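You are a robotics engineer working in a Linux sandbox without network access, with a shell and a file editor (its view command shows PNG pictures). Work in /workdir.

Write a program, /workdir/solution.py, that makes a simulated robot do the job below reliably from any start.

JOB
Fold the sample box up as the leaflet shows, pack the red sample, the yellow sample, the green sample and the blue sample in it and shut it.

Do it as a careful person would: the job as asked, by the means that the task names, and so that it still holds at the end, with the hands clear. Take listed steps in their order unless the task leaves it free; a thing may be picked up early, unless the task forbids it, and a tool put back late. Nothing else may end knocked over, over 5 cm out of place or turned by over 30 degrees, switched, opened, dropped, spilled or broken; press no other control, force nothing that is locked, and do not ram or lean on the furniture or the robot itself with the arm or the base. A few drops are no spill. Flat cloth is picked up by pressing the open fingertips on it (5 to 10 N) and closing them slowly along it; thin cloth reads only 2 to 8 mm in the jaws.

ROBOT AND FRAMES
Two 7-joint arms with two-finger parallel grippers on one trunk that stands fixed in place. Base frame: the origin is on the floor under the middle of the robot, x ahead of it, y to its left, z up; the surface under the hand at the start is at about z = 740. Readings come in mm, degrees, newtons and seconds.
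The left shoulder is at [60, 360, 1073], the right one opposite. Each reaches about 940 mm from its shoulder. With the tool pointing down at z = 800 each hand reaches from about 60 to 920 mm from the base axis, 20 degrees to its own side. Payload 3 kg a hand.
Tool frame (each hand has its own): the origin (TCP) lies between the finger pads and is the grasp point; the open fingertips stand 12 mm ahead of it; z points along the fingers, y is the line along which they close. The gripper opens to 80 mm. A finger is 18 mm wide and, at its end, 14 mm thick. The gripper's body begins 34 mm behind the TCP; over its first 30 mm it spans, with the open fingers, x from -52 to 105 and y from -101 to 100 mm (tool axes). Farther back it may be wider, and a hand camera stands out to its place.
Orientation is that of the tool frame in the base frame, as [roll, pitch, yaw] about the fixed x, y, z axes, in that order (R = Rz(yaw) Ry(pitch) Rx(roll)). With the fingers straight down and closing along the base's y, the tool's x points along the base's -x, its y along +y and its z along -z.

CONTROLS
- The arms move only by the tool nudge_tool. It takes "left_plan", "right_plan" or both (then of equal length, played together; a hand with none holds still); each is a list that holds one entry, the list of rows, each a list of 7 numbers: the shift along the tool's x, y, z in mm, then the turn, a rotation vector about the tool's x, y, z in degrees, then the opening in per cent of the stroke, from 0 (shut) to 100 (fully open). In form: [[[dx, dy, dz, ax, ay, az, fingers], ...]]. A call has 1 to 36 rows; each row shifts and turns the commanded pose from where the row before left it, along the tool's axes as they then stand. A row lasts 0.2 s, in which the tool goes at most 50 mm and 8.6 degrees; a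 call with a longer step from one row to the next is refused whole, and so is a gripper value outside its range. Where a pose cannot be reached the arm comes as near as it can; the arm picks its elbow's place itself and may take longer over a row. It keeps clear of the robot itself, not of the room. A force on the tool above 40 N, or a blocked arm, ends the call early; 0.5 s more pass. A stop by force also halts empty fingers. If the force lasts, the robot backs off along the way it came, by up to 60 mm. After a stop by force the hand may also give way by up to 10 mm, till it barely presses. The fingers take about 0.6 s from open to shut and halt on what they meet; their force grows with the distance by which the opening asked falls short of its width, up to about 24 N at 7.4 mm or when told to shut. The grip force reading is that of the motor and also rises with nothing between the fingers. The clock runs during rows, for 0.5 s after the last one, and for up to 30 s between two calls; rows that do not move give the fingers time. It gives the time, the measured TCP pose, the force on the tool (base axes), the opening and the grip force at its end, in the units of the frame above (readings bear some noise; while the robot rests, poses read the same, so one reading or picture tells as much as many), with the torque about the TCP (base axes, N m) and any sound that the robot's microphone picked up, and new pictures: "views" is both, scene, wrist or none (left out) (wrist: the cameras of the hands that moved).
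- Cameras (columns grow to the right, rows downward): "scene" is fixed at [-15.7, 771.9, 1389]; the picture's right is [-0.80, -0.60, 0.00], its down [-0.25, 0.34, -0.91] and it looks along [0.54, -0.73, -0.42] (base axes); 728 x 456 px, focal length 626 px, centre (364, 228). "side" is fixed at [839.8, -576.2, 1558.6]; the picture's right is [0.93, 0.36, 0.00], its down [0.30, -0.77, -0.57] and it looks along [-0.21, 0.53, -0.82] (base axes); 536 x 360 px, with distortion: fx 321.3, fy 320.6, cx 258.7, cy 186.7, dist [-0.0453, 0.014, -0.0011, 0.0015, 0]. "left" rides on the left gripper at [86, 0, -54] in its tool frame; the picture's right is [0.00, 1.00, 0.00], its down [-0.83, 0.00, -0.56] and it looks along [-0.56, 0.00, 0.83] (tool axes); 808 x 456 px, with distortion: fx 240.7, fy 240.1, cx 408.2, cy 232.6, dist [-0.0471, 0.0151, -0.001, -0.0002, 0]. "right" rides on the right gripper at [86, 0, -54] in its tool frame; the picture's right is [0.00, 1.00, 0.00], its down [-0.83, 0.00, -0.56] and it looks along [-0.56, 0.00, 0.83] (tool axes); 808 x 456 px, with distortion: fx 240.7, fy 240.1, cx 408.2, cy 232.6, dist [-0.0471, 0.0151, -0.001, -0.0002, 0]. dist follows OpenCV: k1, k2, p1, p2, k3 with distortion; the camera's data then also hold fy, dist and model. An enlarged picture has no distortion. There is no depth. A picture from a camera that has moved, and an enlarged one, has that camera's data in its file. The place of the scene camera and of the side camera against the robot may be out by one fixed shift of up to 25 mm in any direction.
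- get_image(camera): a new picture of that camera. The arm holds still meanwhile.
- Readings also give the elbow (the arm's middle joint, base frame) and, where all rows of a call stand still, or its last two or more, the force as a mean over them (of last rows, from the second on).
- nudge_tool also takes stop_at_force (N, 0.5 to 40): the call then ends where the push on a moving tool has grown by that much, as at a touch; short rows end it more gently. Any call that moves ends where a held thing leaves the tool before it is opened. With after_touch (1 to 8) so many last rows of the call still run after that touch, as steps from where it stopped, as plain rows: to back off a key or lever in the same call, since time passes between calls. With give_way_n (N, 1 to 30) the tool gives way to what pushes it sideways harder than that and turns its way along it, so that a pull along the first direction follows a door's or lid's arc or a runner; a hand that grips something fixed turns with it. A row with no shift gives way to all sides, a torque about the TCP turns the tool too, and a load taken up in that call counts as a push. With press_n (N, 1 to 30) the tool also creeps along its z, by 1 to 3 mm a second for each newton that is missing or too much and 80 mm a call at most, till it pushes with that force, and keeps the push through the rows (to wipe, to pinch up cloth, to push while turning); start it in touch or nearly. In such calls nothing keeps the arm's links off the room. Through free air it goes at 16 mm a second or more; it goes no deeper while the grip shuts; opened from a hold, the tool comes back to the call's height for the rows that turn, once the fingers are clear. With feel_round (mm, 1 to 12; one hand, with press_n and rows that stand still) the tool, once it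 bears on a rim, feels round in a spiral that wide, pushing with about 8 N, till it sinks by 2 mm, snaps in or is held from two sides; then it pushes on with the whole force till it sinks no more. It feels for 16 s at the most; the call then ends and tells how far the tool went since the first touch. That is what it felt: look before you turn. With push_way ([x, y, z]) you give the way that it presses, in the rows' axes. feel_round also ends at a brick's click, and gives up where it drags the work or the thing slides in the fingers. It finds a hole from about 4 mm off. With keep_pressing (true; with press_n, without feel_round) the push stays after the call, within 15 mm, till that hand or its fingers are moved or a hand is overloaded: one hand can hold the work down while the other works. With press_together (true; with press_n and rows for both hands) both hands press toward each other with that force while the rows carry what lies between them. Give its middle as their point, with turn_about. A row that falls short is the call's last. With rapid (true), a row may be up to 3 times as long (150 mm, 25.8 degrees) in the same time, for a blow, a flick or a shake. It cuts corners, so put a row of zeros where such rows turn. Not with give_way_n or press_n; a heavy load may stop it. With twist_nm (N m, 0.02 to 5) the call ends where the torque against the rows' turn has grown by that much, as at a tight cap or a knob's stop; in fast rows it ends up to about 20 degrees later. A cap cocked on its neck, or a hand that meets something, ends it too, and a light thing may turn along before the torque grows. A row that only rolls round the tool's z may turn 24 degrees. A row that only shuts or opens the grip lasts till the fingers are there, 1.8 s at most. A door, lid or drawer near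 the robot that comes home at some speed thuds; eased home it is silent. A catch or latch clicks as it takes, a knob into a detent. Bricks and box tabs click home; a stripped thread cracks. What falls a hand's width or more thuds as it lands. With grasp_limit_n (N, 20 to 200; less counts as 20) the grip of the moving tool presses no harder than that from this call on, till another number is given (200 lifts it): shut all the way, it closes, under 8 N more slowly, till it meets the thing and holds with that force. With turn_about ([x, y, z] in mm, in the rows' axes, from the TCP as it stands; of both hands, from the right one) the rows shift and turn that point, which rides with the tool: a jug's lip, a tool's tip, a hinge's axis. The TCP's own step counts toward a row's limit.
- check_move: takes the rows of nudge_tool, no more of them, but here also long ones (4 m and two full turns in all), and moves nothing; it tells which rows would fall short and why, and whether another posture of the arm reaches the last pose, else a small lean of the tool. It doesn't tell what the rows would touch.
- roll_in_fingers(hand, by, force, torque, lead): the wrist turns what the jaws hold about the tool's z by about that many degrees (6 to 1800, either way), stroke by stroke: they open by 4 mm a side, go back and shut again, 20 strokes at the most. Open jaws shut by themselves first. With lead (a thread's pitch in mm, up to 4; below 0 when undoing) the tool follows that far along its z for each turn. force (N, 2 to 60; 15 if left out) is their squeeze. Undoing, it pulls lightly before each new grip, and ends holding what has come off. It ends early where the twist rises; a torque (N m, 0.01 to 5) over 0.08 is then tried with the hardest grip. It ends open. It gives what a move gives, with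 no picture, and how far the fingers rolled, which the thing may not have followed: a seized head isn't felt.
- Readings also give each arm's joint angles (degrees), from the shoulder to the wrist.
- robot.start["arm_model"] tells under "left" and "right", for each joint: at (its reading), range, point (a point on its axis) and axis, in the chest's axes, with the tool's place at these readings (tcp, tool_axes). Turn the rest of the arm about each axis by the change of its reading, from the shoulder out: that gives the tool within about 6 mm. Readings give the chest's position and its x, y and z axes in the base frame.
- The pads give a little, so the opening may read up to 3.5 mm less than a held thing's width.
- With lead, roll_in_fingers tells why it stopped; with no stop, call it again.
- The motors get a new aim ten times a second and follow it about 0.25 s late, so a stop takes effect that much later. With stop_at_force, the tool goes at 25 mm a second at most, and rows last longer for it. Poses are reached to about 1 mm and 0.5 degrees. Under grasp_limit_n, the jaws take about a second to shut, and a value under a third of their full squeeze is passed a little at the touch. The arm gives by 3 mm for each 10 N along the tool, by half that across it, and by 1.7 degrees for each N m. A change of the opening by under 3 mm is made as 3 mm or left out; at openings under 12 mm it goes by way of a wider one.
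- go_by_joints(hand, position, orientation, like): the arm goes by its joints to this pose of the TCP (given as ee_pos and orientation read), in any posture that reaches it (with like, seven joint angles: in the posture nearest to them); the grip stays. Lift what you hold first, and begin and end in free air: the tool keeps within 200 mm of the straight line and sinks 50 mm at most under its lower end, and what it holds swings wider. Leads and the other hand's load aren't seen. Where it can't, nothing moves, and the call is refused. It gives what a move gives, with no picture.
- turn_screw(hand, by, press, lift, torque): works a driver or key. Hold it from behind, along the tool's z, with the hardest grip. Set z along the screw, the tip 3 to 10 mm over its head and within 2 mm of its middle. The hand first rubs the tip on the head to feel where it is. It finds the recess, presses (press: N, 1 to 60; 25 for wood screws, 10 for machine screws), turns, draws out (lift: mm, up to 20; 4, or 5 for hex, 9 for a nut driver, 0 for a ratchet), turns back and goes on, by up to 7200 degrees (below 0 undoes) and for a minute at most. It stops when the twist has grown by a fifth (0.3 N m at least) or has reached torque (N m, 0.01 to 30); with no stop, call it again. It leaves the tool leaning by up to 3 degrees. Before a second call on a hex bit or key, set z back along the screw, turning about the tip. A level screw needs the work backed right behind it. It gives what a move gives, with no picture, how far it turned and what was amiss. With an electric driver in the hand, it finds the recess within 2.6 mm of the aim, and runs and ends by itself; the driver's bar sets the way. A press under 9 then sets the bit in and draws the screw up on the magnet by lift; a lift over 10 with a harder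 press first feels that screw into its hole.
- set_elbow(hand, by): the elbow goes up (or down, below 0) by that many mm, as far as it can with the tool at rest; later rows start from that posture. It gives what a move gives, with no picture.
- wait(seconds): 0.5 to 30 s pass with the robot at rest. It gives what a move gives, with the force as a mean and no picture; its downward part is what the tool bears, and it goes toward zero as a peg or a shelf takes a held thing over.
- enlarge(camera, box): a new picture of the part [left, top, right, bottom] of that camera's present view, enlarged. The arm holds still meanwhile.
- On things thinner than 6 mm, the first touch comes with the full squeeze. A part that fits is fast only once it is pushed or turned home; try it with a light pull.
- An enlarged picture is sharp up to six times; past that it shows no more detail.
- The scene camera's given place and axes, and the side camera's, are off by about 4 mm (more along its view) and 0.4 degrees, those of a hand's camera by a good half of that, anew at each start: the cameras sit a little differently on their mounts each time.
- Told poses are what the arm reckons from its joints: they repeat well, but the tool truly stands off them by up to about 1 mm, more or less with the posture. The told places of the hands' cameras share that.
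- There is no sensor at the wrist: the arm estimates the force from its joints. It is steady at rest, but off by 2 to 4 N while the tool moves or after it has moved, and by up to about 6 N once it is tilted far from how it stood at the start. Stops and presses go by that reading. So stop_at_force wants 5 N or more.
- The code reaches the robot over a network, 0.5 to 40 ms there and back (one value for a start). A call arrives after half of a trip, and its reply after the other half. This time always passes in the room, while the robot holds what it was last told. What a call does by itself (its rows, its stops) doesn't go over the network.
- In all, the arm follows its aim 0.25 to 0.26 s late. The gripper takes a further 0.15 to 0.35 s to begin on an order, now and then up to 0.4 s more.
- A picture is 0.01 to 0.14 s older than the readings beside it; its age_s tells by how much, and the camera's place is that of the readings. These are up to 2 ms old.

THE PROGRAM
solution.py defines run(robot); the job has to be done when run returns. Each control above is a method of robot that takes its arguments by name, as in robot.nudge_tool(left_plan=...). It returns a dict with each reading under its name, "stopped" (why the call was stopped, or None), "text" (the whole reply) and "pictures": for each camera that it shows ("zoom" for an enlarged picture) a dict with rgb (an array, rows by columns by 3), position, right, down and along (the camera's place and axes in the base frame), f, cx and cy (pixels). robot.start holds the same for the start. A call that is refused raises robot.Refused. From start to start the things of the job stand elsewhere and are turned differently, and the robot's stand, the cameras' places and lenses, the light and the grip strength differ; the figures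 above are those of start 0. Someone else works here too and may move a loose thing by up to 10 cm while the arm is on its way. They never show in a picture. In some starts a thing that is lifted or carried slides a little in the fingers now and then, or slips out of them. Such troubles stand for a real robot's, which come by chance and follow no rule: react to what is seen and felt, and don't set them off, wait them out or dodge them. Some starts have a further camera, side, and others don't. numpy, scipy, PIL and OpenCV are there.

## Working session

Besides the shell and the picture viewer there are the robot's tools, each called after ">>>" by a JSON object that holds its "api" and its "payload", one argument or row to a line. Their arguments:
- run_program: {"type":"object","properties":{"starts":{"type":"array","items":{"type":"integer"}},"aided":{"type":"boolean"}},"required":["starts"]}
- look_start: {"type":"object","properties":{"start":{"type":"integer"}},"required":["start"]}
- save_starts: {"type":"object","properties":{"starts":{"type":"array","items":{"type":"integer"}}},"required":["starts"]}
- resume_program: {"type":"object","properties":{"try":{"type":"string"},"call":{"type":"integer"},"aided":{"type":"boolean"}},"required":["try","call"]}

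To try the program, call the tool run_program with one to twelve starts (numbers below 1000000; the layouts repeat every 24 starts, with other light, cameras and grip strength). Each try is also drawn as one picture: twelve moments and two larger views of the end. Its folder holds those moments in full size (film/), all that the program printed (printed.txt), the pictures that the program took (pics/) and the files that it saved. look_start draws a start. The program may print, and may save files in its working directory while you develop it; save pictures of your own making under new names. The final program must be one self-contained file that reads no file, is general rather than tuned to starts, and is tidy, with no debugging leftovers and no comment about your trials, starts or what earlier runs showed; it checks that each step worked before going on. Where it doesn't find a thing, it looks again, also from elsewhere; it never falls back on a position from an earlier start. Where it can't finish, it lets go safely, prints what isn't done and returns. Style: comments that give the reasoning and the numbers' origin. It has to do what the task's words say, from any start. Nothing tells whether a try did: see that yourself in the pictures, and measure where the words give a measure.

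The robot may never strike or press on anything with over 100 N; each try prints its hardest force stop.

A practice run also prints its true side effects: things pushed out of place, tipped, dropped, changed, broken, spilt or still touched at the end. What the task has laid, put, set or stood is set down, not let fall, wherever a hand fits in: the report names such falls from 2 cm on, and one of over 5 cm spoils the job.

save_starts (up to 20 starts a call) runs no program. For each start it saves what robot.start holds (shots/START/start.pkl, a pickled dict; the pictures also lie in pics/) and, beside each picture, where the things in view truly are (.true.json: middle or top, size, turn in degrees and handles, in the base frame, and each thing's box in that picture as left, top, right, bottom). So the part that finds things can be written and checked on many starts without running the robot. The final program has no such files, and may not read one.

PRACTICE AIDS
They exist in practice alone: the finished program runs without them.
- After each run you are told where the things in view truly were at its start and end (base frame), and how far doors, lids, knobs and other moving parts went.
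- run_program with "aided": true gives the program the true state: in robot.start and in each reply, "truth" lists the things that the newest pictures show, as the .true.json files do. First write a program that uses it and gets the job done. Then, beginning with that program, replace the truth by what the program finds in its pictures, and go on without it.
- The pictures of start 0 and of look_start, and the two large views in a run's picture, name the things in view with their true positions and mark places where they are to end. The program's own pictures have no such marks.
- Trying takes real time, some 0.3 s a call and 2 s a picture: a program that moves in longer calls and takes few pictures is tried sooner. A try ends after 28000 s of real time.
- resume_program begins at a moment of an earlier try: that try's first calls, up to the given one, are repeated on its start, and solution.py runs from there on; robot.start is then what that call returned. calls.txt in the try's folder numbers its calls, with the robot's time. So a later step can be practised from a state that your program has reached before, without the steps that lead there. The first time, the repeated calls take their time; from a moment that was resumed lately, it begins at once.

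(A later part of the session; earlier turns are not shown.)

View /workdir/v/a.png

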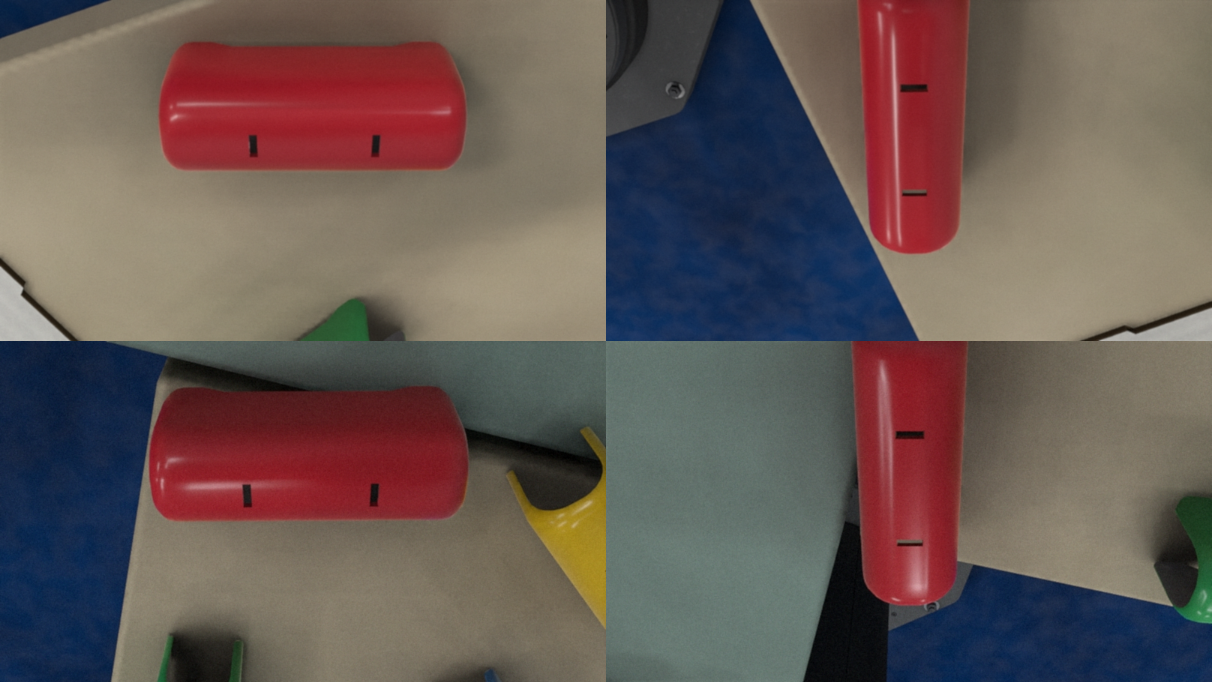

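```bash
cd /workdir && ls runs/046_start0/pics | grep png | tail -12 | tr '\n' ' '; echo; ls runs/058_start0/pics | grep png | tr '\n' ' '; echo;  ls runs/060_start0/pics | grep png | tr '\n' ' '; echo; sed -n '/^def run/,/^_run/p' runs/060_start0/solution.py; sed -n '/^def run/,/^_run/p' runs/034_start0/solution.py;  sed -n '/^def run/,/^_run/p' runs/035_start0/solution.py; sed -n '/^def run/,/^_run/p' runs/036_start0/solution.py
```

```text
200_left.png 201_left.png 203_left.png 204_left.png 205_left.png 206_left.png 207_left.png 208_left.png 216_zoom.png 
338_left.png 339_left.png 343_right.png 344_right.png 345_right.png 346_right.png 348_right.png 349_right.png 350_right.png 351_left.png 352_left.png 353_left.png 354_left.png 355_right.png 356_right.png 357_right.png 358_left.png 360_right.png 361_right.png 362_right.png 363_right.png 364_right.png 365_right.png 366_right.png 368_right.png 369_right.png 370_right.png 372_right.png 373_right.png 374_right.png 375_right.png 377_right.png 378_zoom.png 
333_left.png 340_right.png 341_right.png 342_right.png 345_left.png 347_right.png 348_left.png 349_left.png 350_right.png 351_right.png 352_left.png 354_right.png 355_right.png 356_right.png 357_right.png 359_right.png 360_right.png 361_right.png 362_right.png 365_right.png 366_zoom.png 
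def run(robot):
    g=Rig(robot); V=dict(views='wrist'); g.g['left']=50; g.g['right']=80
    g.only=('BW','LID','NW','FWG','FL'); g.dec=1
    shut3(g,73)
_run=run
def run(robot):
    try: _run(robot)
    except Stop as e:
        print('ABORT',e)
        try: robot.enlarge(camera='side',box=[120,60,380,240])
        except Exception: pass
    finally: print('\n'*4000)
def run(robot):
    g=Rig(robot); V=dict(views='wrist')
    ear(g,1,1,'left',a0=-20,top=150,hold=1); ear(g,-1,1,'left',a0=-25,top=150,hold=1)
    g.up('right',100); g.hop('left',(0,220,90),ori(0),0); holdat(g,'right',0,-5,ori(90),80,N=26); g.box()
    R=ori(0); f=lambda dv,z:((50,71.5+dv+13.2,z+12.0),R)
    g.hop('left',*f(104,0),0,z=60); g.show('down','left')
    k=dict(press_n=12,push_way=g.way('left',-Y),keep_pressing=True,views='wrist')
    g.go(left=(None,None),hold=6,**k); g.show('push','left')
    p=g.c('left')[0]
    g.go(left=[(p+A(0,-np.interp(a,[0,12,20,30,40,48],[0,4,9,17,31,46]),97*cs(a)[1]),None) for a in range(2,49,2)],hold=10,**k); g.show('arc','left','right')
    p=g.c('left')[0]
    g.go(left=[(p+A(0,15,5),None),(p+A(0,70,5),None)],step=10,views='wrist'); g.show('off','left'); g.sync('left')
    g.up('right',100); holdat(g,'right',0,-125,ori(90),80); g.box()
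    R=ori(0); w=34; f=lambda v,z,w=w:((0,v+13.2+w/2,z+12),R,w)
    g.hop('left',*f(174,12),z=100)
    for fw,ph in ((11,22),(22,40),(32,50),(45,55),(60,58),(75,60),(84,64),(85,78),(86,93)):
        if fw+ph<90: v,z=iwpt(fw,ph,43.2); z-=8
        else: v,z=iwpt(fw,ph,35)
        g.go(left=f(v,z),step=5,**V); g.show(f'{fw} {ph}','left')
    for ph in (105,120,135,150,165,178):
        v,z=iwpt(89,ph,np.interp(ph,[93,135,180],[23,27,30])); w=max(74-v,8)
        g.go(left=((0,v+w/2,z+12),R,w),step=5,hold=2,**V); g.show(f'{ph}','left')
    g.go(left=(None,None,0),hold=4,**V); g.show('shut','left')
    print(g.r['left_gripper_force'])
    g.go(left=(None,None,24)); g.show('open','left'); g.up('left',100,**V); g.show('off','left')
_run=run
def run(robot):
    try: _run(robot)
    except Stop as e:
        print('ABORT',e)
        try: robot.enlarge(camera='side',box=[120,60,380,240])
        except Exception: pass
    finally: print('\n'*4000)
def run(robot):
    g=Rig(robot); V=dict(views='wrist')
    g.rel('right',(0,0,-4),step=3); g.show('hold','right')
    R=ori(0); f=lambda dv,z:((0,71.5+dv+13.2,z+12.0),R)
    g.hop('left',*f(101,0),0,z=90); g.show('down','left')
    k=dict(press_n=12,push_way=g.way('left',-Y),keep_pressing=True,views='wrist')
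    g.go(left=(None,None),hold=6,**k); g.show('push','left')
    p=g.c('left')[0]
    g.go(left=[(p+47*A(0,cs(a)[0]-1,cs(a)[1]),None) for a in range(3,64,3)],hold=10,**k); g.show('arc','left','right')
    p=g.c('left')[0]
    g.go(left=[(p+A(0,5,15),None),(p+A(0,60,15),None)],step=10,views='wrist'); g.show('off','left'); g.sync('left'); g.box()
    R=ori(0); w=34; f=lambda v,z,w=w:((0,v+13.2+w/2,z+12),R,w)
    g.hop('left',*f(174,6),z=60)
    for fw,ph in ((0,28),(11,35),(22,45),(32,52),(45,55),(60,58),(75,60),(84,64),(85,78),(86,93)):
        if fw+ph<90: v,z=iwpt(fw,ph,43.2); z-=12
        else: v,z=iwpt(fw,ph,33)
        g.go(left=f(v,z),step=5,**V); g.show(f'{fw} {ph}','left')
    for ph in (105,120,135,150,165,178):
        v,z=iwpt(89,ph,np.interp(ph,[93,135,180],[23,27,30])); w=max(74-v,8)
        g.go(left=((0,v+w/2,z+12),R,w),step=5,hold=2,**V); g.show(f'{ph}','left')
    g.go(left=(None,None,0),hold=4,**V); g.show('shut','left')
    print(g.r['left_gripper_force'])
    g.go(left=(None,None,24)); g.show('open','left'); g.up('left',100,**V); g.show('off','left')
_run=run
def run(robot):
    try: _run(robot)
    except Stop as e:
        print('ABORT',e)
        try: robot.enlarge(camera='side',box=[120,60,380,240])
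        except Exception: pass
    finally: print('\n'*4000)
def run(robot):
    g=Rig(robot); V=dict(views='wrist')
    g.up('right',100); holdat(g,'right',0,-45,ori(90),80,N=28); g.box()
    R=ori(0); w=80; f=lambda v,z:((0,v+13.2+w/2,z+12),R,w)
    def c(fw,ph):
        if fw+ph<90: v,z=iwpt(fw,ph,43.2); return v,z-min(12,z-2)
        return iwpt(fw,ph,33)
    g.hop('left',*f(174,4),z=60)
    for fw,ph in ((0,28),(11,32),(22,38),(32,45),(45,50),(60,55),(72,55)):
        g.go(left=f(*c(fw,ph)),step=5,**V); g.show(f'{fw} {ph}','left')
    g.wait(5)
    g.go(left=[f(*c(60,50)),f(150,80)],step=10,**V); g.show('off','left')
    g.up('right',100); holdat(g,'right',0,-125,ori(90),80); g.box()
    w=34
    g.go(left=f(150,66))
    for fw,ph in ((45,40),(52,55),(62,65),(72,70),(80,72),(85,78),(86,93)):
        g.go(left=f(*c(fw,ph)),step=5,**V); g.show(f'{fw} {ph}','left')
    for ph in (105,120,135,150,165,178):
        v,z=iwpt(89,ph,np.interp(ph,[93,135,180],[23,27,30])); w=max(74-v,8)
        g.go(left=((0,v+w/2,z+12),R,w),step=5,hold=2,**V); g.show(f'{ph}','left')
    g.go(left=(None,None,0),hold=4,**V); g.show('shut','left')
    print(g.r['left_gripper_force'])
    g.go(left=(None,None,24)); g.show('open','left'); g.up('left',100,**V); g.show('off','left')
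_run=run
def run(robot):
    try: _run(robot)
    except Stop as e:
        print('ABORT',e)
        try: robot.enlarge(camera='side',box=[120,60,380,240])
        except Exception: pass
    finally: print('\n'*4000)
```

```bash
cd /workdir && for r in 033 041 042 045 046 051 052 059; do echo "#### $r"; sed -n '/^def run/,/^_run/p' runs/${r}_start0/solution.py | grep -v '^_run' | cut -c1-220; done
```

```text
#### 033
def run(robot):
    g=Rig(robot)
    over(g,1); over(g,-1)
    holdat(g,'left',0,145,ori(-90,8,Y),80)
    ear(g,1,-1,'right',trace=1); ear(g,-1,-1,'right')
    g.up('left',100); holdat(g,'right',0,-150,ori(90),80)
    ear(g,1,1,'left'); ear(g,-1,1,'left')
def run(robot):
    try: _run(robot)
    except Stop as e:
        print('ABORT',e)
        try: robot.enlarge(camera='side',box=[120,60,380,240])
        except Exception: pass
    finally: print('\n'*4000)
#### 041
def run(robot):
    g=Rig(robot); V=dict(views='wrist'); R=ori(0); w=38
    f=lambda v,z:((0,v+13.2+w/2,z+12),R,w)
    g.go(left=f(150,72))
    for q in ((110,72),(92,76),(75,76),(62,72),(54,66),(50,60),(48,54),(47,48)):
        g.go(left=f(*q),step=5,**V); g.show(f'{q}','left')
    for v,z,o in ((59,44,88),(56,40,84),(54,35,80),(54,29,77),(56,23,75),(59,18,74),(62,16,74),(65,15,73.5)):
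        for i in range(3):
            r=g.go(left=((0,(v+o)/2,z+12),R,o-v),step=3,hold=3,**V)
            if not r['stopped']: break
        g.show(f'{v} {z}','left')
    g.go(left=(None,None,0),hold=4,**V); g.show('shut','left')
    g.go(left=(None,None,50),hold=3,**V); g.show('open','left'); g.up('left',100,**V); g.show('off','left')
def run(robot):
    try: _run(robot)
    except Stop as e:
        print('ABORT',e)
        try: robot.enlarge(camera='side',box=[120,60,380,240])
        except Exception: pass
    finally: print('\n'*4000)
#### 042
def run(robot):
    g=Rig(robot); V=dict(views='wrist'); R=ori(0)
    for v,z,o in ((44,26,76),(34,22,76),(34,16,76),(38,13,75),(44,12,74),(50,11,74),(56,11,73.5),(62,11,73.5),(68,11,73.5)):
        for i in range(3):
            r=g.go(left=((0,(v+o)/2,z+12),R,o-v),step=3,hold=3,**V)
            if not r['stopped']: break
        g.show(f'{v} {z}','left')
    g.go(left=(None,None,0),hold=4,**V); g.show('shut','left')
    g.go(left=(None,None,50),hold=3,**V); g.show('open','left'); g.up('left',100,**V); g.show('off','left')
def run(robot):
    try: _run(robot)
    except Stop as e:
        print('ABORT',e)
        try: robot.enlarge(camera='side',box=[120,60,380,240])
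        except Exception: pass
    finally: print('\n'*4000)
#### 045
def run(robot):
    g=Rig(robot); V=dict(views='wrist'); R=ori(0); g.g['left']=0; g.dec=1; g.only=('FW','WT','IW')
    g.rel('left',(0,0,-5),step=3,hold=10,**V); g.show('down','left')
    for w in (3,6):
        g.go(left=(None,None,w),hold=10,**V); g.show(f'w{w}','left'); print(g.r['left_gripper_force'],g.r['left_width'],g.r['left_ee_pos'])
    for i in range(3):
        g.rel('left',(0,0,-3),step=3,hold=5,**V); g.show(f'{i}','left')
        if g.F('left')[2]>26: break
    g.go(left=(None,None,0),hold=10,**V); g.show(f'w0','left')
    g.go(left=(None,None,9),hold=10,**V); g.show(f'w9','left')
    g.go(left=(None,None,50),hold=3,**V); g.show('open','left'); g.up('left',100,**V); g.show('off','left')
    g.wait(20); g.pic('left'); g.show('later','left')
def run(robot):
    try: _run(robot)
    except Stop as e:
        print('ABORT',e)
        try: robot.enlarge(camera='side',box=[120,60,380,240])
        except Exception: pass
    finally: print('\n'*4000)
#### 046
def run(robot):
    g=Rig(robot); V=dict(views='wrist'); g.g['left']=0; g.g['right']=80; g.dec=1
    g.only=('FW','WT','IW','NS','FS','NBE','FBE')
    g.hop('left',(0,68,63),ori(0),0,z=90,**V); g.show('above','left')
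    for i in range(5):
        g.rel('left',(0,0,-3),step=3,hold=2,**V); g.show(f'{i}','left')
        if g.F('left')[2]>25: break
    g.up('left',100,**V); g.show('off','left')
    g.up('right',150); g.box()
    g.only=('BW','LID','NW','FL','NBE','FBE'); g.dec=0
    g.go(right=((-200,-196,170),ori(90),40))
    holdat(g,'left',0,20,ori(-90),80)
    p,R=wingpose(-1,0,0,r=110)
    g.go(right=(p+150*Z,R,40)); g.show('horiz','right'); print(g.r['right_joint angles'])
    g.go(right=(p,R,40),step=20,**V); g.show('low','right'); print(g.r['right_joint angles'],g.r['right_elbow'])
    g.go(right=(*wingpose(-1,0,0),40),step=10,**V); g.show('in','right')
    g.go(right=(None,None,0),hold=4,**V); g.show('shut','right')
    b0=0
    for be in (15,45,75,90):
        g.go(right=[wingpose(-1,b,0) for b in np.linspace(b0,be,6)[1:]],step=12,**V); g.show(f'be{be}','right'); b0=be
    print(g.r['right_joint angles'])
    g.wait(8); g.snap()
    g.go(right=[wingpose(-1,b,0) for b in np.linspace(90,60,6)[1:]],step=12,**V); g.show(f'be60','right')
    g.go(right=(None,None,60),hold=4,**V); g.show('open','right')
    g.go(right=wingpose(-1,60,0,r=90),step=15,**V); g.show('out','right')
def run(robot):
    try: _run(robot)
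    except Stop as e:
        print('ABORT',e)
        try: robot.enlarge(camera='side',box=[120,60,380,240])
        except Exception: pass
    finally: print('\n'*4000)
#### 051
def run(robot):
    g=Rig(robot); V=dict(views='wrist'); g.g['left']=0; g.g['right']=80
    g.only=('BW','LID','NW','FWG','FL','FW')
    tilt_bw(g); g.pic('right'); g.box()
    holdat(g,'left',0,20,ori(-90),80,N=34,z=100); g.pic('right'); g.box(); g.show('',)
    fold(g,'FWG',35,b2=45)
def run(robot):
    try: _run(robot)
    except Stop as e:
        print('ABORT',e)
        try: robot.enlarge(camera='side',box=[120,60,380,240])
        except Exception: pass
    finally: print('\n'*4000)
#### 052
def run(robot):
    g=Rig(robot); V=dict(views='wrist'); g.g['left']=80; g.g['right']=60
    g.only=('BW','LID','NW','FWG','FL')
    bend(g,'FWG'); bend(g,'NW'); bend(g,'FL',ga=90,b2=0,lay=True); g.box()
    holdat(g,'left',0,-20,ori(-90),80,N=48,z=60); g.pic('right'); g.box()
    flatten(g,'FL'); g.box(); flatten(g,'NW'); g.box(); flatten(g,'FWG')
def run(robot):
    try: _run(robot)
    except Stop as e:
        print('ABORT',e)
        try: robot.enlarge(camera='side',box=[120,60,380,240])
        except Exception: pass
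    finally: print('\n'*4000)
#### 059
def run(robot):
    g=Rig(robot); V=dict(views='wrist'); g.g['left']=80; g.g['right']=50
    g.only=('BW','LID','NW','FWG','FL')
    flatten(g,'FL',y1=44,lead=2,top=126); g.up('left',100,**V); g.box()
    tilt2(g); g.pic('left'); g.box(); g.dec=1
    shut3(g,g.angs()['FL'])
def run(robot):
    try: _run(robot)
    except Stop as e:
        print('ABORT',e)
        try: robot.enlarge(camera='side',box=[120,60,380,240])
        except Exception: pass
    finally: print('\n'*4000)
```

```bash
cd /workdir && python3 - <<'E'
import cv2,numpy as np
f=['runs/046_start0/pics/208_left.png','runs/060_start0/pics/365_right.png','runs/060_start0/pics/333_left.png','runs/060_start0/pics/366_zoom.png']
I=[cv2.resize(cv2.imread(x),(808,456)) for x in f]
cv2.imwrite('v/a.png',np.vstack([np.hstack(I[:2]),np.hstack(I[2:])]))
E
for r in 021 033 036 041 042 045 046; do echo "### $r"; grep -v '^\s*$' runs/${r}_start0/printed.txt | cut -c1-150 | head -24; done
```

```text
### 021
#4 slide r(-64,-5,15) F(6,-3,11) w80  |601,-165,0 y177 t0
#10 hold l(-19,44,17) F(-8,4,23) w80  |602,-165,0 y177 t0
#11 edge r(152,-46,13) F(0,-1,10) w0  |602,-165,0 y177 t0
#12 push r(149,-46,13) F(11,-2,8) w0 l(-20,44,17) F(-8,4,22) w80  |602,-165,0 y177 t0
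#13 arc r(123,-48,51) F(7,-5,6) w0 l(-20,43,17) F(-8,4,22) w80 FS62 |600,-166,0 y176 t0
#14 off r(155,-43,13) F(-2,-2,3) w0 FS30 |601,-166,0 y177 t0
#15 90 r(100,-43,41) F(6,-2,-5) w0 FS99 |600,-166,1 y176 t0
#16 over r(78,-43,39) F(10,-2,-2) w0 FS135 FFE-2 FBE-2 |600,-167,0 y176 t0
#17 held r(78,-43,38) F(8,-2,-1) w0 FS137 FFE-5 FBE-5 |600,-167,0 y176 t0
#18 off r(120,-42,78) F(0,-1,-2) w0 FS81 FFE-1 FBE-1 |600,-167,0 y176 t0
#24 hold l(21,45,17) F(-6,3,23) w80 FS81 FFE-1 |602,-167,0 y176 t0
#25 edge r(-159,-44,12) F(-2,-1,-0) w0 FS81 FFE-1 |602,-167,0 y176 t0
#26 push r(-146,-45,11) F(-9,-2,3) w0 l(22,48,17) F(-1,2,20) w80 FS81 NFE1 FFE-1 |604,-167,1 y177 t0
#27 arc r(-104,-44,51) F(-3,-2,3) w0 l(23,48,17) F(2,2,22) w80 NS85 FS81 NFE1 FFE-1 |606,-167,0 y177 t0
#28 off r(-160,-46,17) F(-0,-1,-1) w0 NS41 FS81 NFE1 FFE-1 |606,-167,0 y177 t0
#29 90 r(-104,-45,46) F(-3,1,-5) w0 NS86 FS81 NFE1 FFE-1 |606,-167,0 y177 t0
#30 over r(-80,-44,42) F(-6,-1,-3) w0 NS126 FS81 NFE1 FFE-1 |606,-167,0 y177 t0
#31 held r(-80,-44,42) F(-5,-1,-3) w0 NS126 FS81 NFE1 FFE-1 |606,-167,0 y177 t0
#32 off r(-124,-45,82) F(1,-2,-2) w0 NS74 FS81 NFE1 FFE-1 FBE-1 |606,-167,0 y177 t0
  !! off left 15.2 0.5 chest axes: [[1.0, 0.0, -0.0002], [0.0, 1.0, 0.0], [0.0002, 0.0, 1.0]]
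#34 end NFE1 FBE-1 |606,-167,1 y177 t0
### 033
#5 hold l(-21,45,16) F(-2,2,12) w80 NS74 FS81 NFE1 FFE-1 FBE-1 |606,-167,0 y177 t0
#6 130 r(85,-45,42) F(2,-3,1) w0 NS74 FS129 NFE1 FFE-1 FBE-1 |606,-167,0 y177 t0
#7 over r(78,-45,35) F(7,-3,12) w0 NS74 FS142 NFE1 FFE-13 FBE-13 |606,-167,0 y177 t0
#8 held r(76,-46,33) F(5,-3,10) w0 NS74 FS146 NFE1 FFE-27 FBE-27 |606,-167,0 y177 t0
#9 off r(129,-46,94) F(0,-3,-2) w0 NS74 FS86 NFE1 FFE-12 FBE-12 |606,-167,0 y177 t0
#15 hold l(23,45,16) F(-4,2,10) w80 NS74 FS86 NFE1 FFE-12 |606,-167,0 y177 t0
#16 130 r(-84,-45,42) F(-2,1,3) w0 NS127 FS86 NFE1 FFE-12 |607,-167,0 y177 t0
#17 over r(-76,-45,33) F(-9,-1,13) w0 NS143 FS86 NFE-17 FFE-12 NBE-17 |607,-167,0 y177 t0
#18 held r(-74,-45,32) F(-6,-1,10) w0 NS148 FS86 NFE-35 FFE-12 NBE-35 |607,-167,0 y178 t0
#19 off r(-130,-45,93) F(2,-1,-1) w0 NS88 FS86 NFE-16 FFE-12 NBE-16 FBE-12 |607,-167,0 y178 t0
#23 hold l(1,145,16) F(-4,2,13) w80 NS88 FS86 NFE-16 FFE-12 NBE-16 |607,-167,1 y178 t0
#25 at r(101,-44,19) F(0,0,-4) w80 NS88 FS86 NFE-16 FFE-12 FBE-12 |607,-167,1 y178 t0
#26 a-15 r(89,-66,19) F(-0,0,-3) w80 FS86 NFE-16 FFE-12 FBE-12 |607,-167,1 y178 t0
#27 a0 r(80,-68,18) F(0,-0,-1) w80 FS86 NFE-16 FFE-12 FBE1 |607,-167,1 y178 t0
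#28 a15 r(70,-67,19) F(1,-1,-3) w80 FS87 NFE-16 FFE-12 FBE17 |607,-167,1 y178 t0
#29 a30 r(61,-63,18) F(1,-1,-2) w80 FS90 NFE-16 FFE-12 FBE30 |607,-167,1 y178 t0
#30 a60 r(46,-50,19) F(1,-1,-1) w80 NS88 FS90 NFE-16 FFE-12 FBE60 |607,-167,1 y178 t0
#31 a90 r(26,-40,18) F(1,-0,-2) w80 NS88 FS89 NFE-16 FFE-12 NBE-16 FBE90 |607,-167,1 y178 t0
#32 a120 r(30,-21,19) F(-1,-1,-2) w80 NS88 FS86 NFE-16 FFE-12 NBE-16 FBE120 |607,-167,1 y178 t0
#33 a140 r(38,-10,18) F(-0,-2,-2) w80 NS88 FS83 NFE-16 FFE-12 NBE-16 FBE140 |607,-167,1 y178 t0
#36 off r(45,-51,90) F(-0,-2,-1) w80 NS88 FS82 NFE-16 FFE-12 NBE-16 FBE82 |607,-167,1 y178 t0
#38 at r(-100,-45,19) F(-2,-2,-1) w80 NS88 NFE-16 FFE-12 NBE-16 |607,-167,1 y178 t0
#39 turned r(-38,-11,19) F(2,-2,-1) w80 NS86 FS82 NFE-16 FFE-12 NBE138 FBE82 |607,-167,1 y178 t0
#42 off r(-47,-50,90) F(-1,-1,-0) w80 NS86 FS82 NFE-16 FFE-12 NBE81 FBE82 |607,-167,1 y178 t0
### 036
#4 hold r(0,-45,15) F(-8,-3,21) w80 NS84 FS82 NFE82 FFE80 NBE81 FBE82 WT21 IW-1 |609,-167,0 y177 t0
#7 0 28 l(0,216,22) F(-1,4,-1) w79 NS84 FS82 NFE82 FFE80 NBE81 FBE82 WT22 |609,-167,0 y177 t0
#8 11 32 l(1,207,42) F(1,3,-2) w80 NS84 FS82 NFE82 FFE80 NBE81 FBE82 FW7 WT33 IW4 |609,-167,0 y177 t0
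#9 22 38 l(-0,193,60) F(-1,3,-3) w79 NS84 FS82 NFE82 FFE80 NBE81 FBE82 FW14 WT41 IW7 |610,-167,0 y177 t0
#10 32 45 l(0,177,73) F(0,4,-0) w79 NS84 FS82 NFE82 FFE80 NBE81 FBE82 FW26 WT46 IW9 |610,-167,0 y177 t0
#11 45 50 l(0,157,85) F(1,4,-1) w79 NS84 FS82 NFE82 FFE80 NBE81 FBE82 FW43 WT44 IW9 |610,-167,0 y177 t0
#12 60 55 l(0,133,91) F(-0,4,0) w79 NS83 FS81 NFE84 FFE82 NBE81 FBE82 FW59 WT46 IW9 |610,-167,0 y177 t0
#13 72 55 l(1,117,91) F(1,3,0) w80 NS83 FS81 NFE86 FFE86 NBE81 FBE82 FW72 WT45 IW9 |610,-167,0 y177 t0
#15 off l(0,202,92) F(0,-0,-3) w80 NS83 FS81 NFE82 FFE80 NBE81 FBE82 FW39 WT23 IW1 |610,-167,0 y178 t0
#19 hold r(1,-125,15) F(-6,-3,16) w80 NBE81 FBE82 FW39 WT23 IW1 |610,-167,1 y178 t0
#21 45 40 l(-0,141,82) F(0,2,0) w33 NFE82 FFE80 NBE81 FBE82 FW50 WT28 IW3 |610,-167,1 y178 t0
#22 52 55 l(0,122,87) F(1,3,-1) w33 NFE84 FFE83 NBE81 FBE82 FW62 WT31 IW3 |610,-167,1 y178 t0
#23 62 65 l(0,103,88) F(1,3,1) w33 NFE86 FFE86 NBE81 FBE82 FW72 WT39 IW6 |610,-167,1 y178 t0
#24 72 70 l(-0,87,84) F(1,1,5) w33 NFE88 FFE88 NBE81 FBE82 FW82 WT43 IW7 |610,-167,0 y178 t0
#25 80 72 l(-0,77,81) F(1,2,5) w33 NFE95 FFE96 NBE81 FBE82 FW90 WT44 IW8 |610,-167,1 y178 t0
#26 85 78 l(-0,71,75) F(-1,5,5) w33 NFE102 FFE99 NBE81 FBE82 FW92 WT50 IW13 |610,-167,0 y178 t0
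#27 86 93 l(0,68,66) F(-3,7,6) w33 NFE100 FFE99 NBE81 FBE82 FW92 WT49 IW35 |610,-167,0 y178 t0
#28 105 l(2,61,63) F(-3,10,14) w32 FS83 NFE100 FFE99 NBE81 FBE82 FW92 WT50 IW42 |610,-167,0 y177 t0
#29 120 l(3,59,57) F(-1,5,14) w33 FS83 NFE98 FFE96 NBE81 FBE82 FW91 WT43 IW64 |610,-167,0 y177 t0
#30 135 l(1,59,45) F(0,0,4) w28 NS85 NFE92 FFE92 NBE81 FBE82 FW90 WT52 IW81 |610,-167,0 y178 t0
#31 STOP l(0,61,40) F(-2,1,0) w25 NS86 NFE90 FFE90 NBE81 FBE82 FW89 WT51 IW95 |610,-167,0 y178 t0
ABORT stopped in row 4 (left hand): the held thing left the tool; the commanded pose is now the measured one
### 041
#2 (110, 72) l(-0,142,84) F(1,3,0) w37 NFE82 FFE80 NBE81 FBE82 FW50 WT29 IW3 |610,-167,1 y178 t0
#3 (92, 76) l(0,125,88) F(1,3,-0) w37 NFE84 FFE83 NBE81 FBE82 FW61 WT30 IW3 |610,-167,1 y178 t0
#4 (75, 76) l(-0,107,89) F(1,3,2) w37 NFE86 FFE85 NBE81 FBE82 FW71 WT36 IW5 |610,-167,1 y178 t0
#5 (62, 72) l(-0,95,86) F(-0,2,4) w37 NFE87 FFE87 NBE81 FBE82 FW77 WT43 IW7 |610,-167,0 y178 t0
#6 (54, 66) l(-0,86,81) F(1,2,5) w37 NFE88 FFE88 NBE81 FBE82 FW81 WT51 IW10 |610,-167,0 y178 t0
#7 (50, 60) l(-0,82,75) F(-1,2,5) w38 NFE88 FFE89 NBE81 FBE82 FW81 WT62 IW11 |610,-167,0 y178 t0
#8 (48, 54) l(-0,79,69) F(-1,2,6) w38 NFE89 FFE90 NBE81 FBE82 FW80 WT72 IW12 |610,-167,0 y178 t0
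#9 (47, 48) l(-0,78,63) F(-1,1,5) w38 NFE88 FFE90 NBE81 FBE82 FW80 WT84 IW12 |610,-167,0 y178 t0
#10 59 44 l(-0,73,60) F(-2,3,6) w28 NFE91 FFE91 NBE81 FBE82 FW80 WT92 IW10 |610,-167,0 y178 t0
#11 56 40 l(0,70,58) F(-5,5,11) w28 NS90 NFE92 FFE92 NBE81 FBE82 FW82 WT95 IW10 |610,-167,0 y178 t0
#12 54 35 l(1,66,56) F(-5,5,15) w24 FS91 NFE94 FFE94 NBE81 FBE82 FW85 WT94 IW14 |610,-167,0 y178 t0
#13 54 29 l(1,64,53) F(-5,5,20) w24 FS92 NFE94 FFE94 NBE81 FBE82 FW87 WT94 IW22 |610,-167,0 y178 t0
#14 56 23 l(1,64,40) F(1,-1,5) w20 FS92 NFE90 FFE90 NBE81 FBE82 FW88 WT92 IW60 |610,-167,0 y178 t0
#15 59 18 l(1,65,38) F(-1,0,9) w18 FS92 NFE90 FFE90 NBE81 FBE82 FW89 WT97 IW61 |610,-167,0 y178 t0
#16 62 16 l(1,65,37) F(-1,-2,12) w18 FS92 NFE90 FFE90 NBE81 FBE82 FW89 WT97 IW61 |610,-167,0 y178 t0
#17 65 15 l(1,65,37) F(0,-3,13) w18 FS92 NFE90 FFE90 NBE81 FBE82 FW89 WT97 IW61 |610,-167,0 y178 t0
#18 shut l(1,65,37) F(0,-3,13) w18 FS92 NFE90 FFE90 NBE81 FBE82 FW89 WT97 IW61 |610,-167,0 y178 t0
#19 open l(0,65,38) F(-1,-0,0) w51 NS90 NFE89 FFE89 NBE81 FBE82 FW86 WT86 IW46 |610,-167,1 y178 t0
#20 off l(-0,69,100) F(-0,-0,-1) w50 NFE86 FFE85 NBE81 FBE82 FW51 WT56 IW34 |610,-167,1 y178 t0
### 042
#1 44 26 l(-1,61,31) F(0,1,2) w32 NS91 NFE90 FFE90 NBE81 FBE82 FW88 WT97 IW50 |610,-167,1 y178 t0
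#2 34 22 l(-1,57,27) F(0,-0,-0) w43 NS91 NFE90 FFE90 NBE81 FBE82 FW88 WT92 IW46 |610,-167,1 y178 t0
#3 34 16 l(-1,57,22) F(-1,-1,0) w43 NS91 NFE90 FFE90 NBE81 FBE82 FW87 WT90 IW48 |610,-167,1 y178 t0
#4 38 13 l(-1,57,18) F(0,-2,0) w38 NS91 NFE90 FFE90 NBE81 FBE82 FW88 WT90 IW53 |610,-167,1 y178 t0
#5 44 12 l(-1,58,17) F(1,-5,-1) w31 NS91 NFE90 FFE90 NBE81 FBE82 FW88 WT90 IW60 LID1 |610,-166,2 y178 t1
#6 50 11 l(-1,62,16) F(-1,-5,-0) w25 NS91 NFE90 FFE90 NBE81 FBE82 FW89 WT93 IW67 |610,-166,1 y178 t0
#7 56 11 l(-2,64,17) F(-2,-6,0) w21 NS91 NFE90 FFE90 NBE81 FBE82 FW88 WT86 IW77 BW1 |610,-166,1 y178 t1
#8 62 11 l(-1,67,17) F(-1,-6,-0) w15 NS91 NFE90 FFE90 NBE81 FBE82 FW89 WT73 IW98 |611,-165,1 y178 t1
#9 68 11 l(-1,71,16) F(-1,-4,-1) w9 NS91 NFE90 FFE90 NBE81 FBE82 FW90 WT70 IW110 |610,-164,1 y178 t0
#10 shut l(-1,71,16) F(-2,-6,-0) w9 NS91 NFE90 FFE90 NBE81 FBE82 FW90 WT70 IW110 |610,-164,1 y178 t0
#11 open l(-1,71,16) F(-2,1,-1) w50 NS91 NFE90 FFE90 NBE81 FBE82 FW90 WT70 IW108 |610,-164,1 y178 t0
#12 off l(-1,72,93) F(-0,2,-2) w50 NFE90 FFE90 NBE81 FBE82 FW90 WT70 IW108 |610,-164,1 y178 t0
### 045
#1 down l(-1,68,16) F(-5,-3,7) w9 FW89.9 WT71.0 IW109.1 |610,-164,1 y178 t0
#2 w3 l(-1,68,16) F(-0,-1,-1) w9 FW89.9 WT71.3 IW108.9 |610,-164,1 y178 t0
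23.9 9.3 [611.3, -96.0, 756.3]
#3 w6 l(-1,68,16) F(0,-1,-2) w9 FW89.9 WT71.3 IW108.8 |610,-164,1 y178 t0
9.4 9.3 [611.3, -96.1, 756.4]
#4 0 l(-1,68,15) F(-6,2,11) w9 FW89.8 WT77.7 IW102.6 |610,-164,0 y178 t0
#5 1 l(-1,68,15) F(-9,4,16) w9 FW89.7 WT78.3 IW102.1 |611,-164,0 y178 t0
#6 2 l(-0,68,15) F(-11,6,22) w9 FW89.6 WT78.9 IW101.5 |611,-165,0 y178 t0
#7 w0 l(-1,68,15) F(-9,4,21) w9 FW89.7 WT78.9 IW101.5 |611,-165,0 y178 t0
#8 w9 l(-0,68,15) F(-1,0,-1) w9 FW89.6 WT78.7 IW101.7 |611,-165,1 y178 t0
#9 open l(-0,67,15) F(-2,0,-0) w49 FW89.5 WT78.7 IW100.2 |611,-165,0 y178 t0
#10 off l(-1,70,100) F(0,1,0) w49 FW89.5 WT78.7 IW100.2 |611,-165,1 y178 t0
#12 later l(-1,70,100) F(0,1,-0) w49 FW89.5 WT78.7 IW100.2 |611,-165,1 y178 t0
### 046
#2 above l(-0,69,63) F(-1,0,-0) w0 NS90.5 NBE81.1 FBE82.1 FW89.5 WT78.7 IW100.2 |611,-165,1 y178 t0
#3 0 l(-0,69,61) F(-1,-0,2) w0 NS90.5 NBE81.1 FBE82.1 FW89.5 WT80.1 IW98.9 |611,-165,1 y178 t0
  SOUND ['heard: click, click']
#4 1 l(-0,68,61) F(-2,1,8) w0 NS90.5 NBE81.1 FBE82.1 FW89.7 WT80.6 IW98.4 |611,-165,1 y178 t0
#5 2 l(-0,68,61) F(-4,1,12) w0 NS90.5 NBE81.1 FBE82.1 FW90.6 WT80.7 IW98.3 |611,-165,0 y178 t0
#6 3 l(-0,67,60) F(-6,2,18) w0 NS90.5 NBE81.1 FBE82.1 FW90.6 WT84.8 IW94.2 |611,-165,0 y178 t0
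#7 4 l(-0,67,60) F(-7,3,21) w0 NS90.5 NBE81.1 FBE82.1 FW90.6 WT86.7 IW92.4 |611,-165,0 y178 t0
#8 off l(-1,68,100) F(-0,0,-1) w0 NBE81.1 FBE82.1 FW89.3 WT86.7 IW92.3 |610,-164,1 y178 t0
#13 hold l(1,20,15) F(-0,5,11) w80 NBE81 FBE82 |611,-165,0 y178 t0
  TXT ["right hand out of reach, approached as far as the arm can: row 7 (row 7: the arm would meet the robot's body; short by 1.0 mm and 7.0 degrees)
ABORT off right 4 44
```

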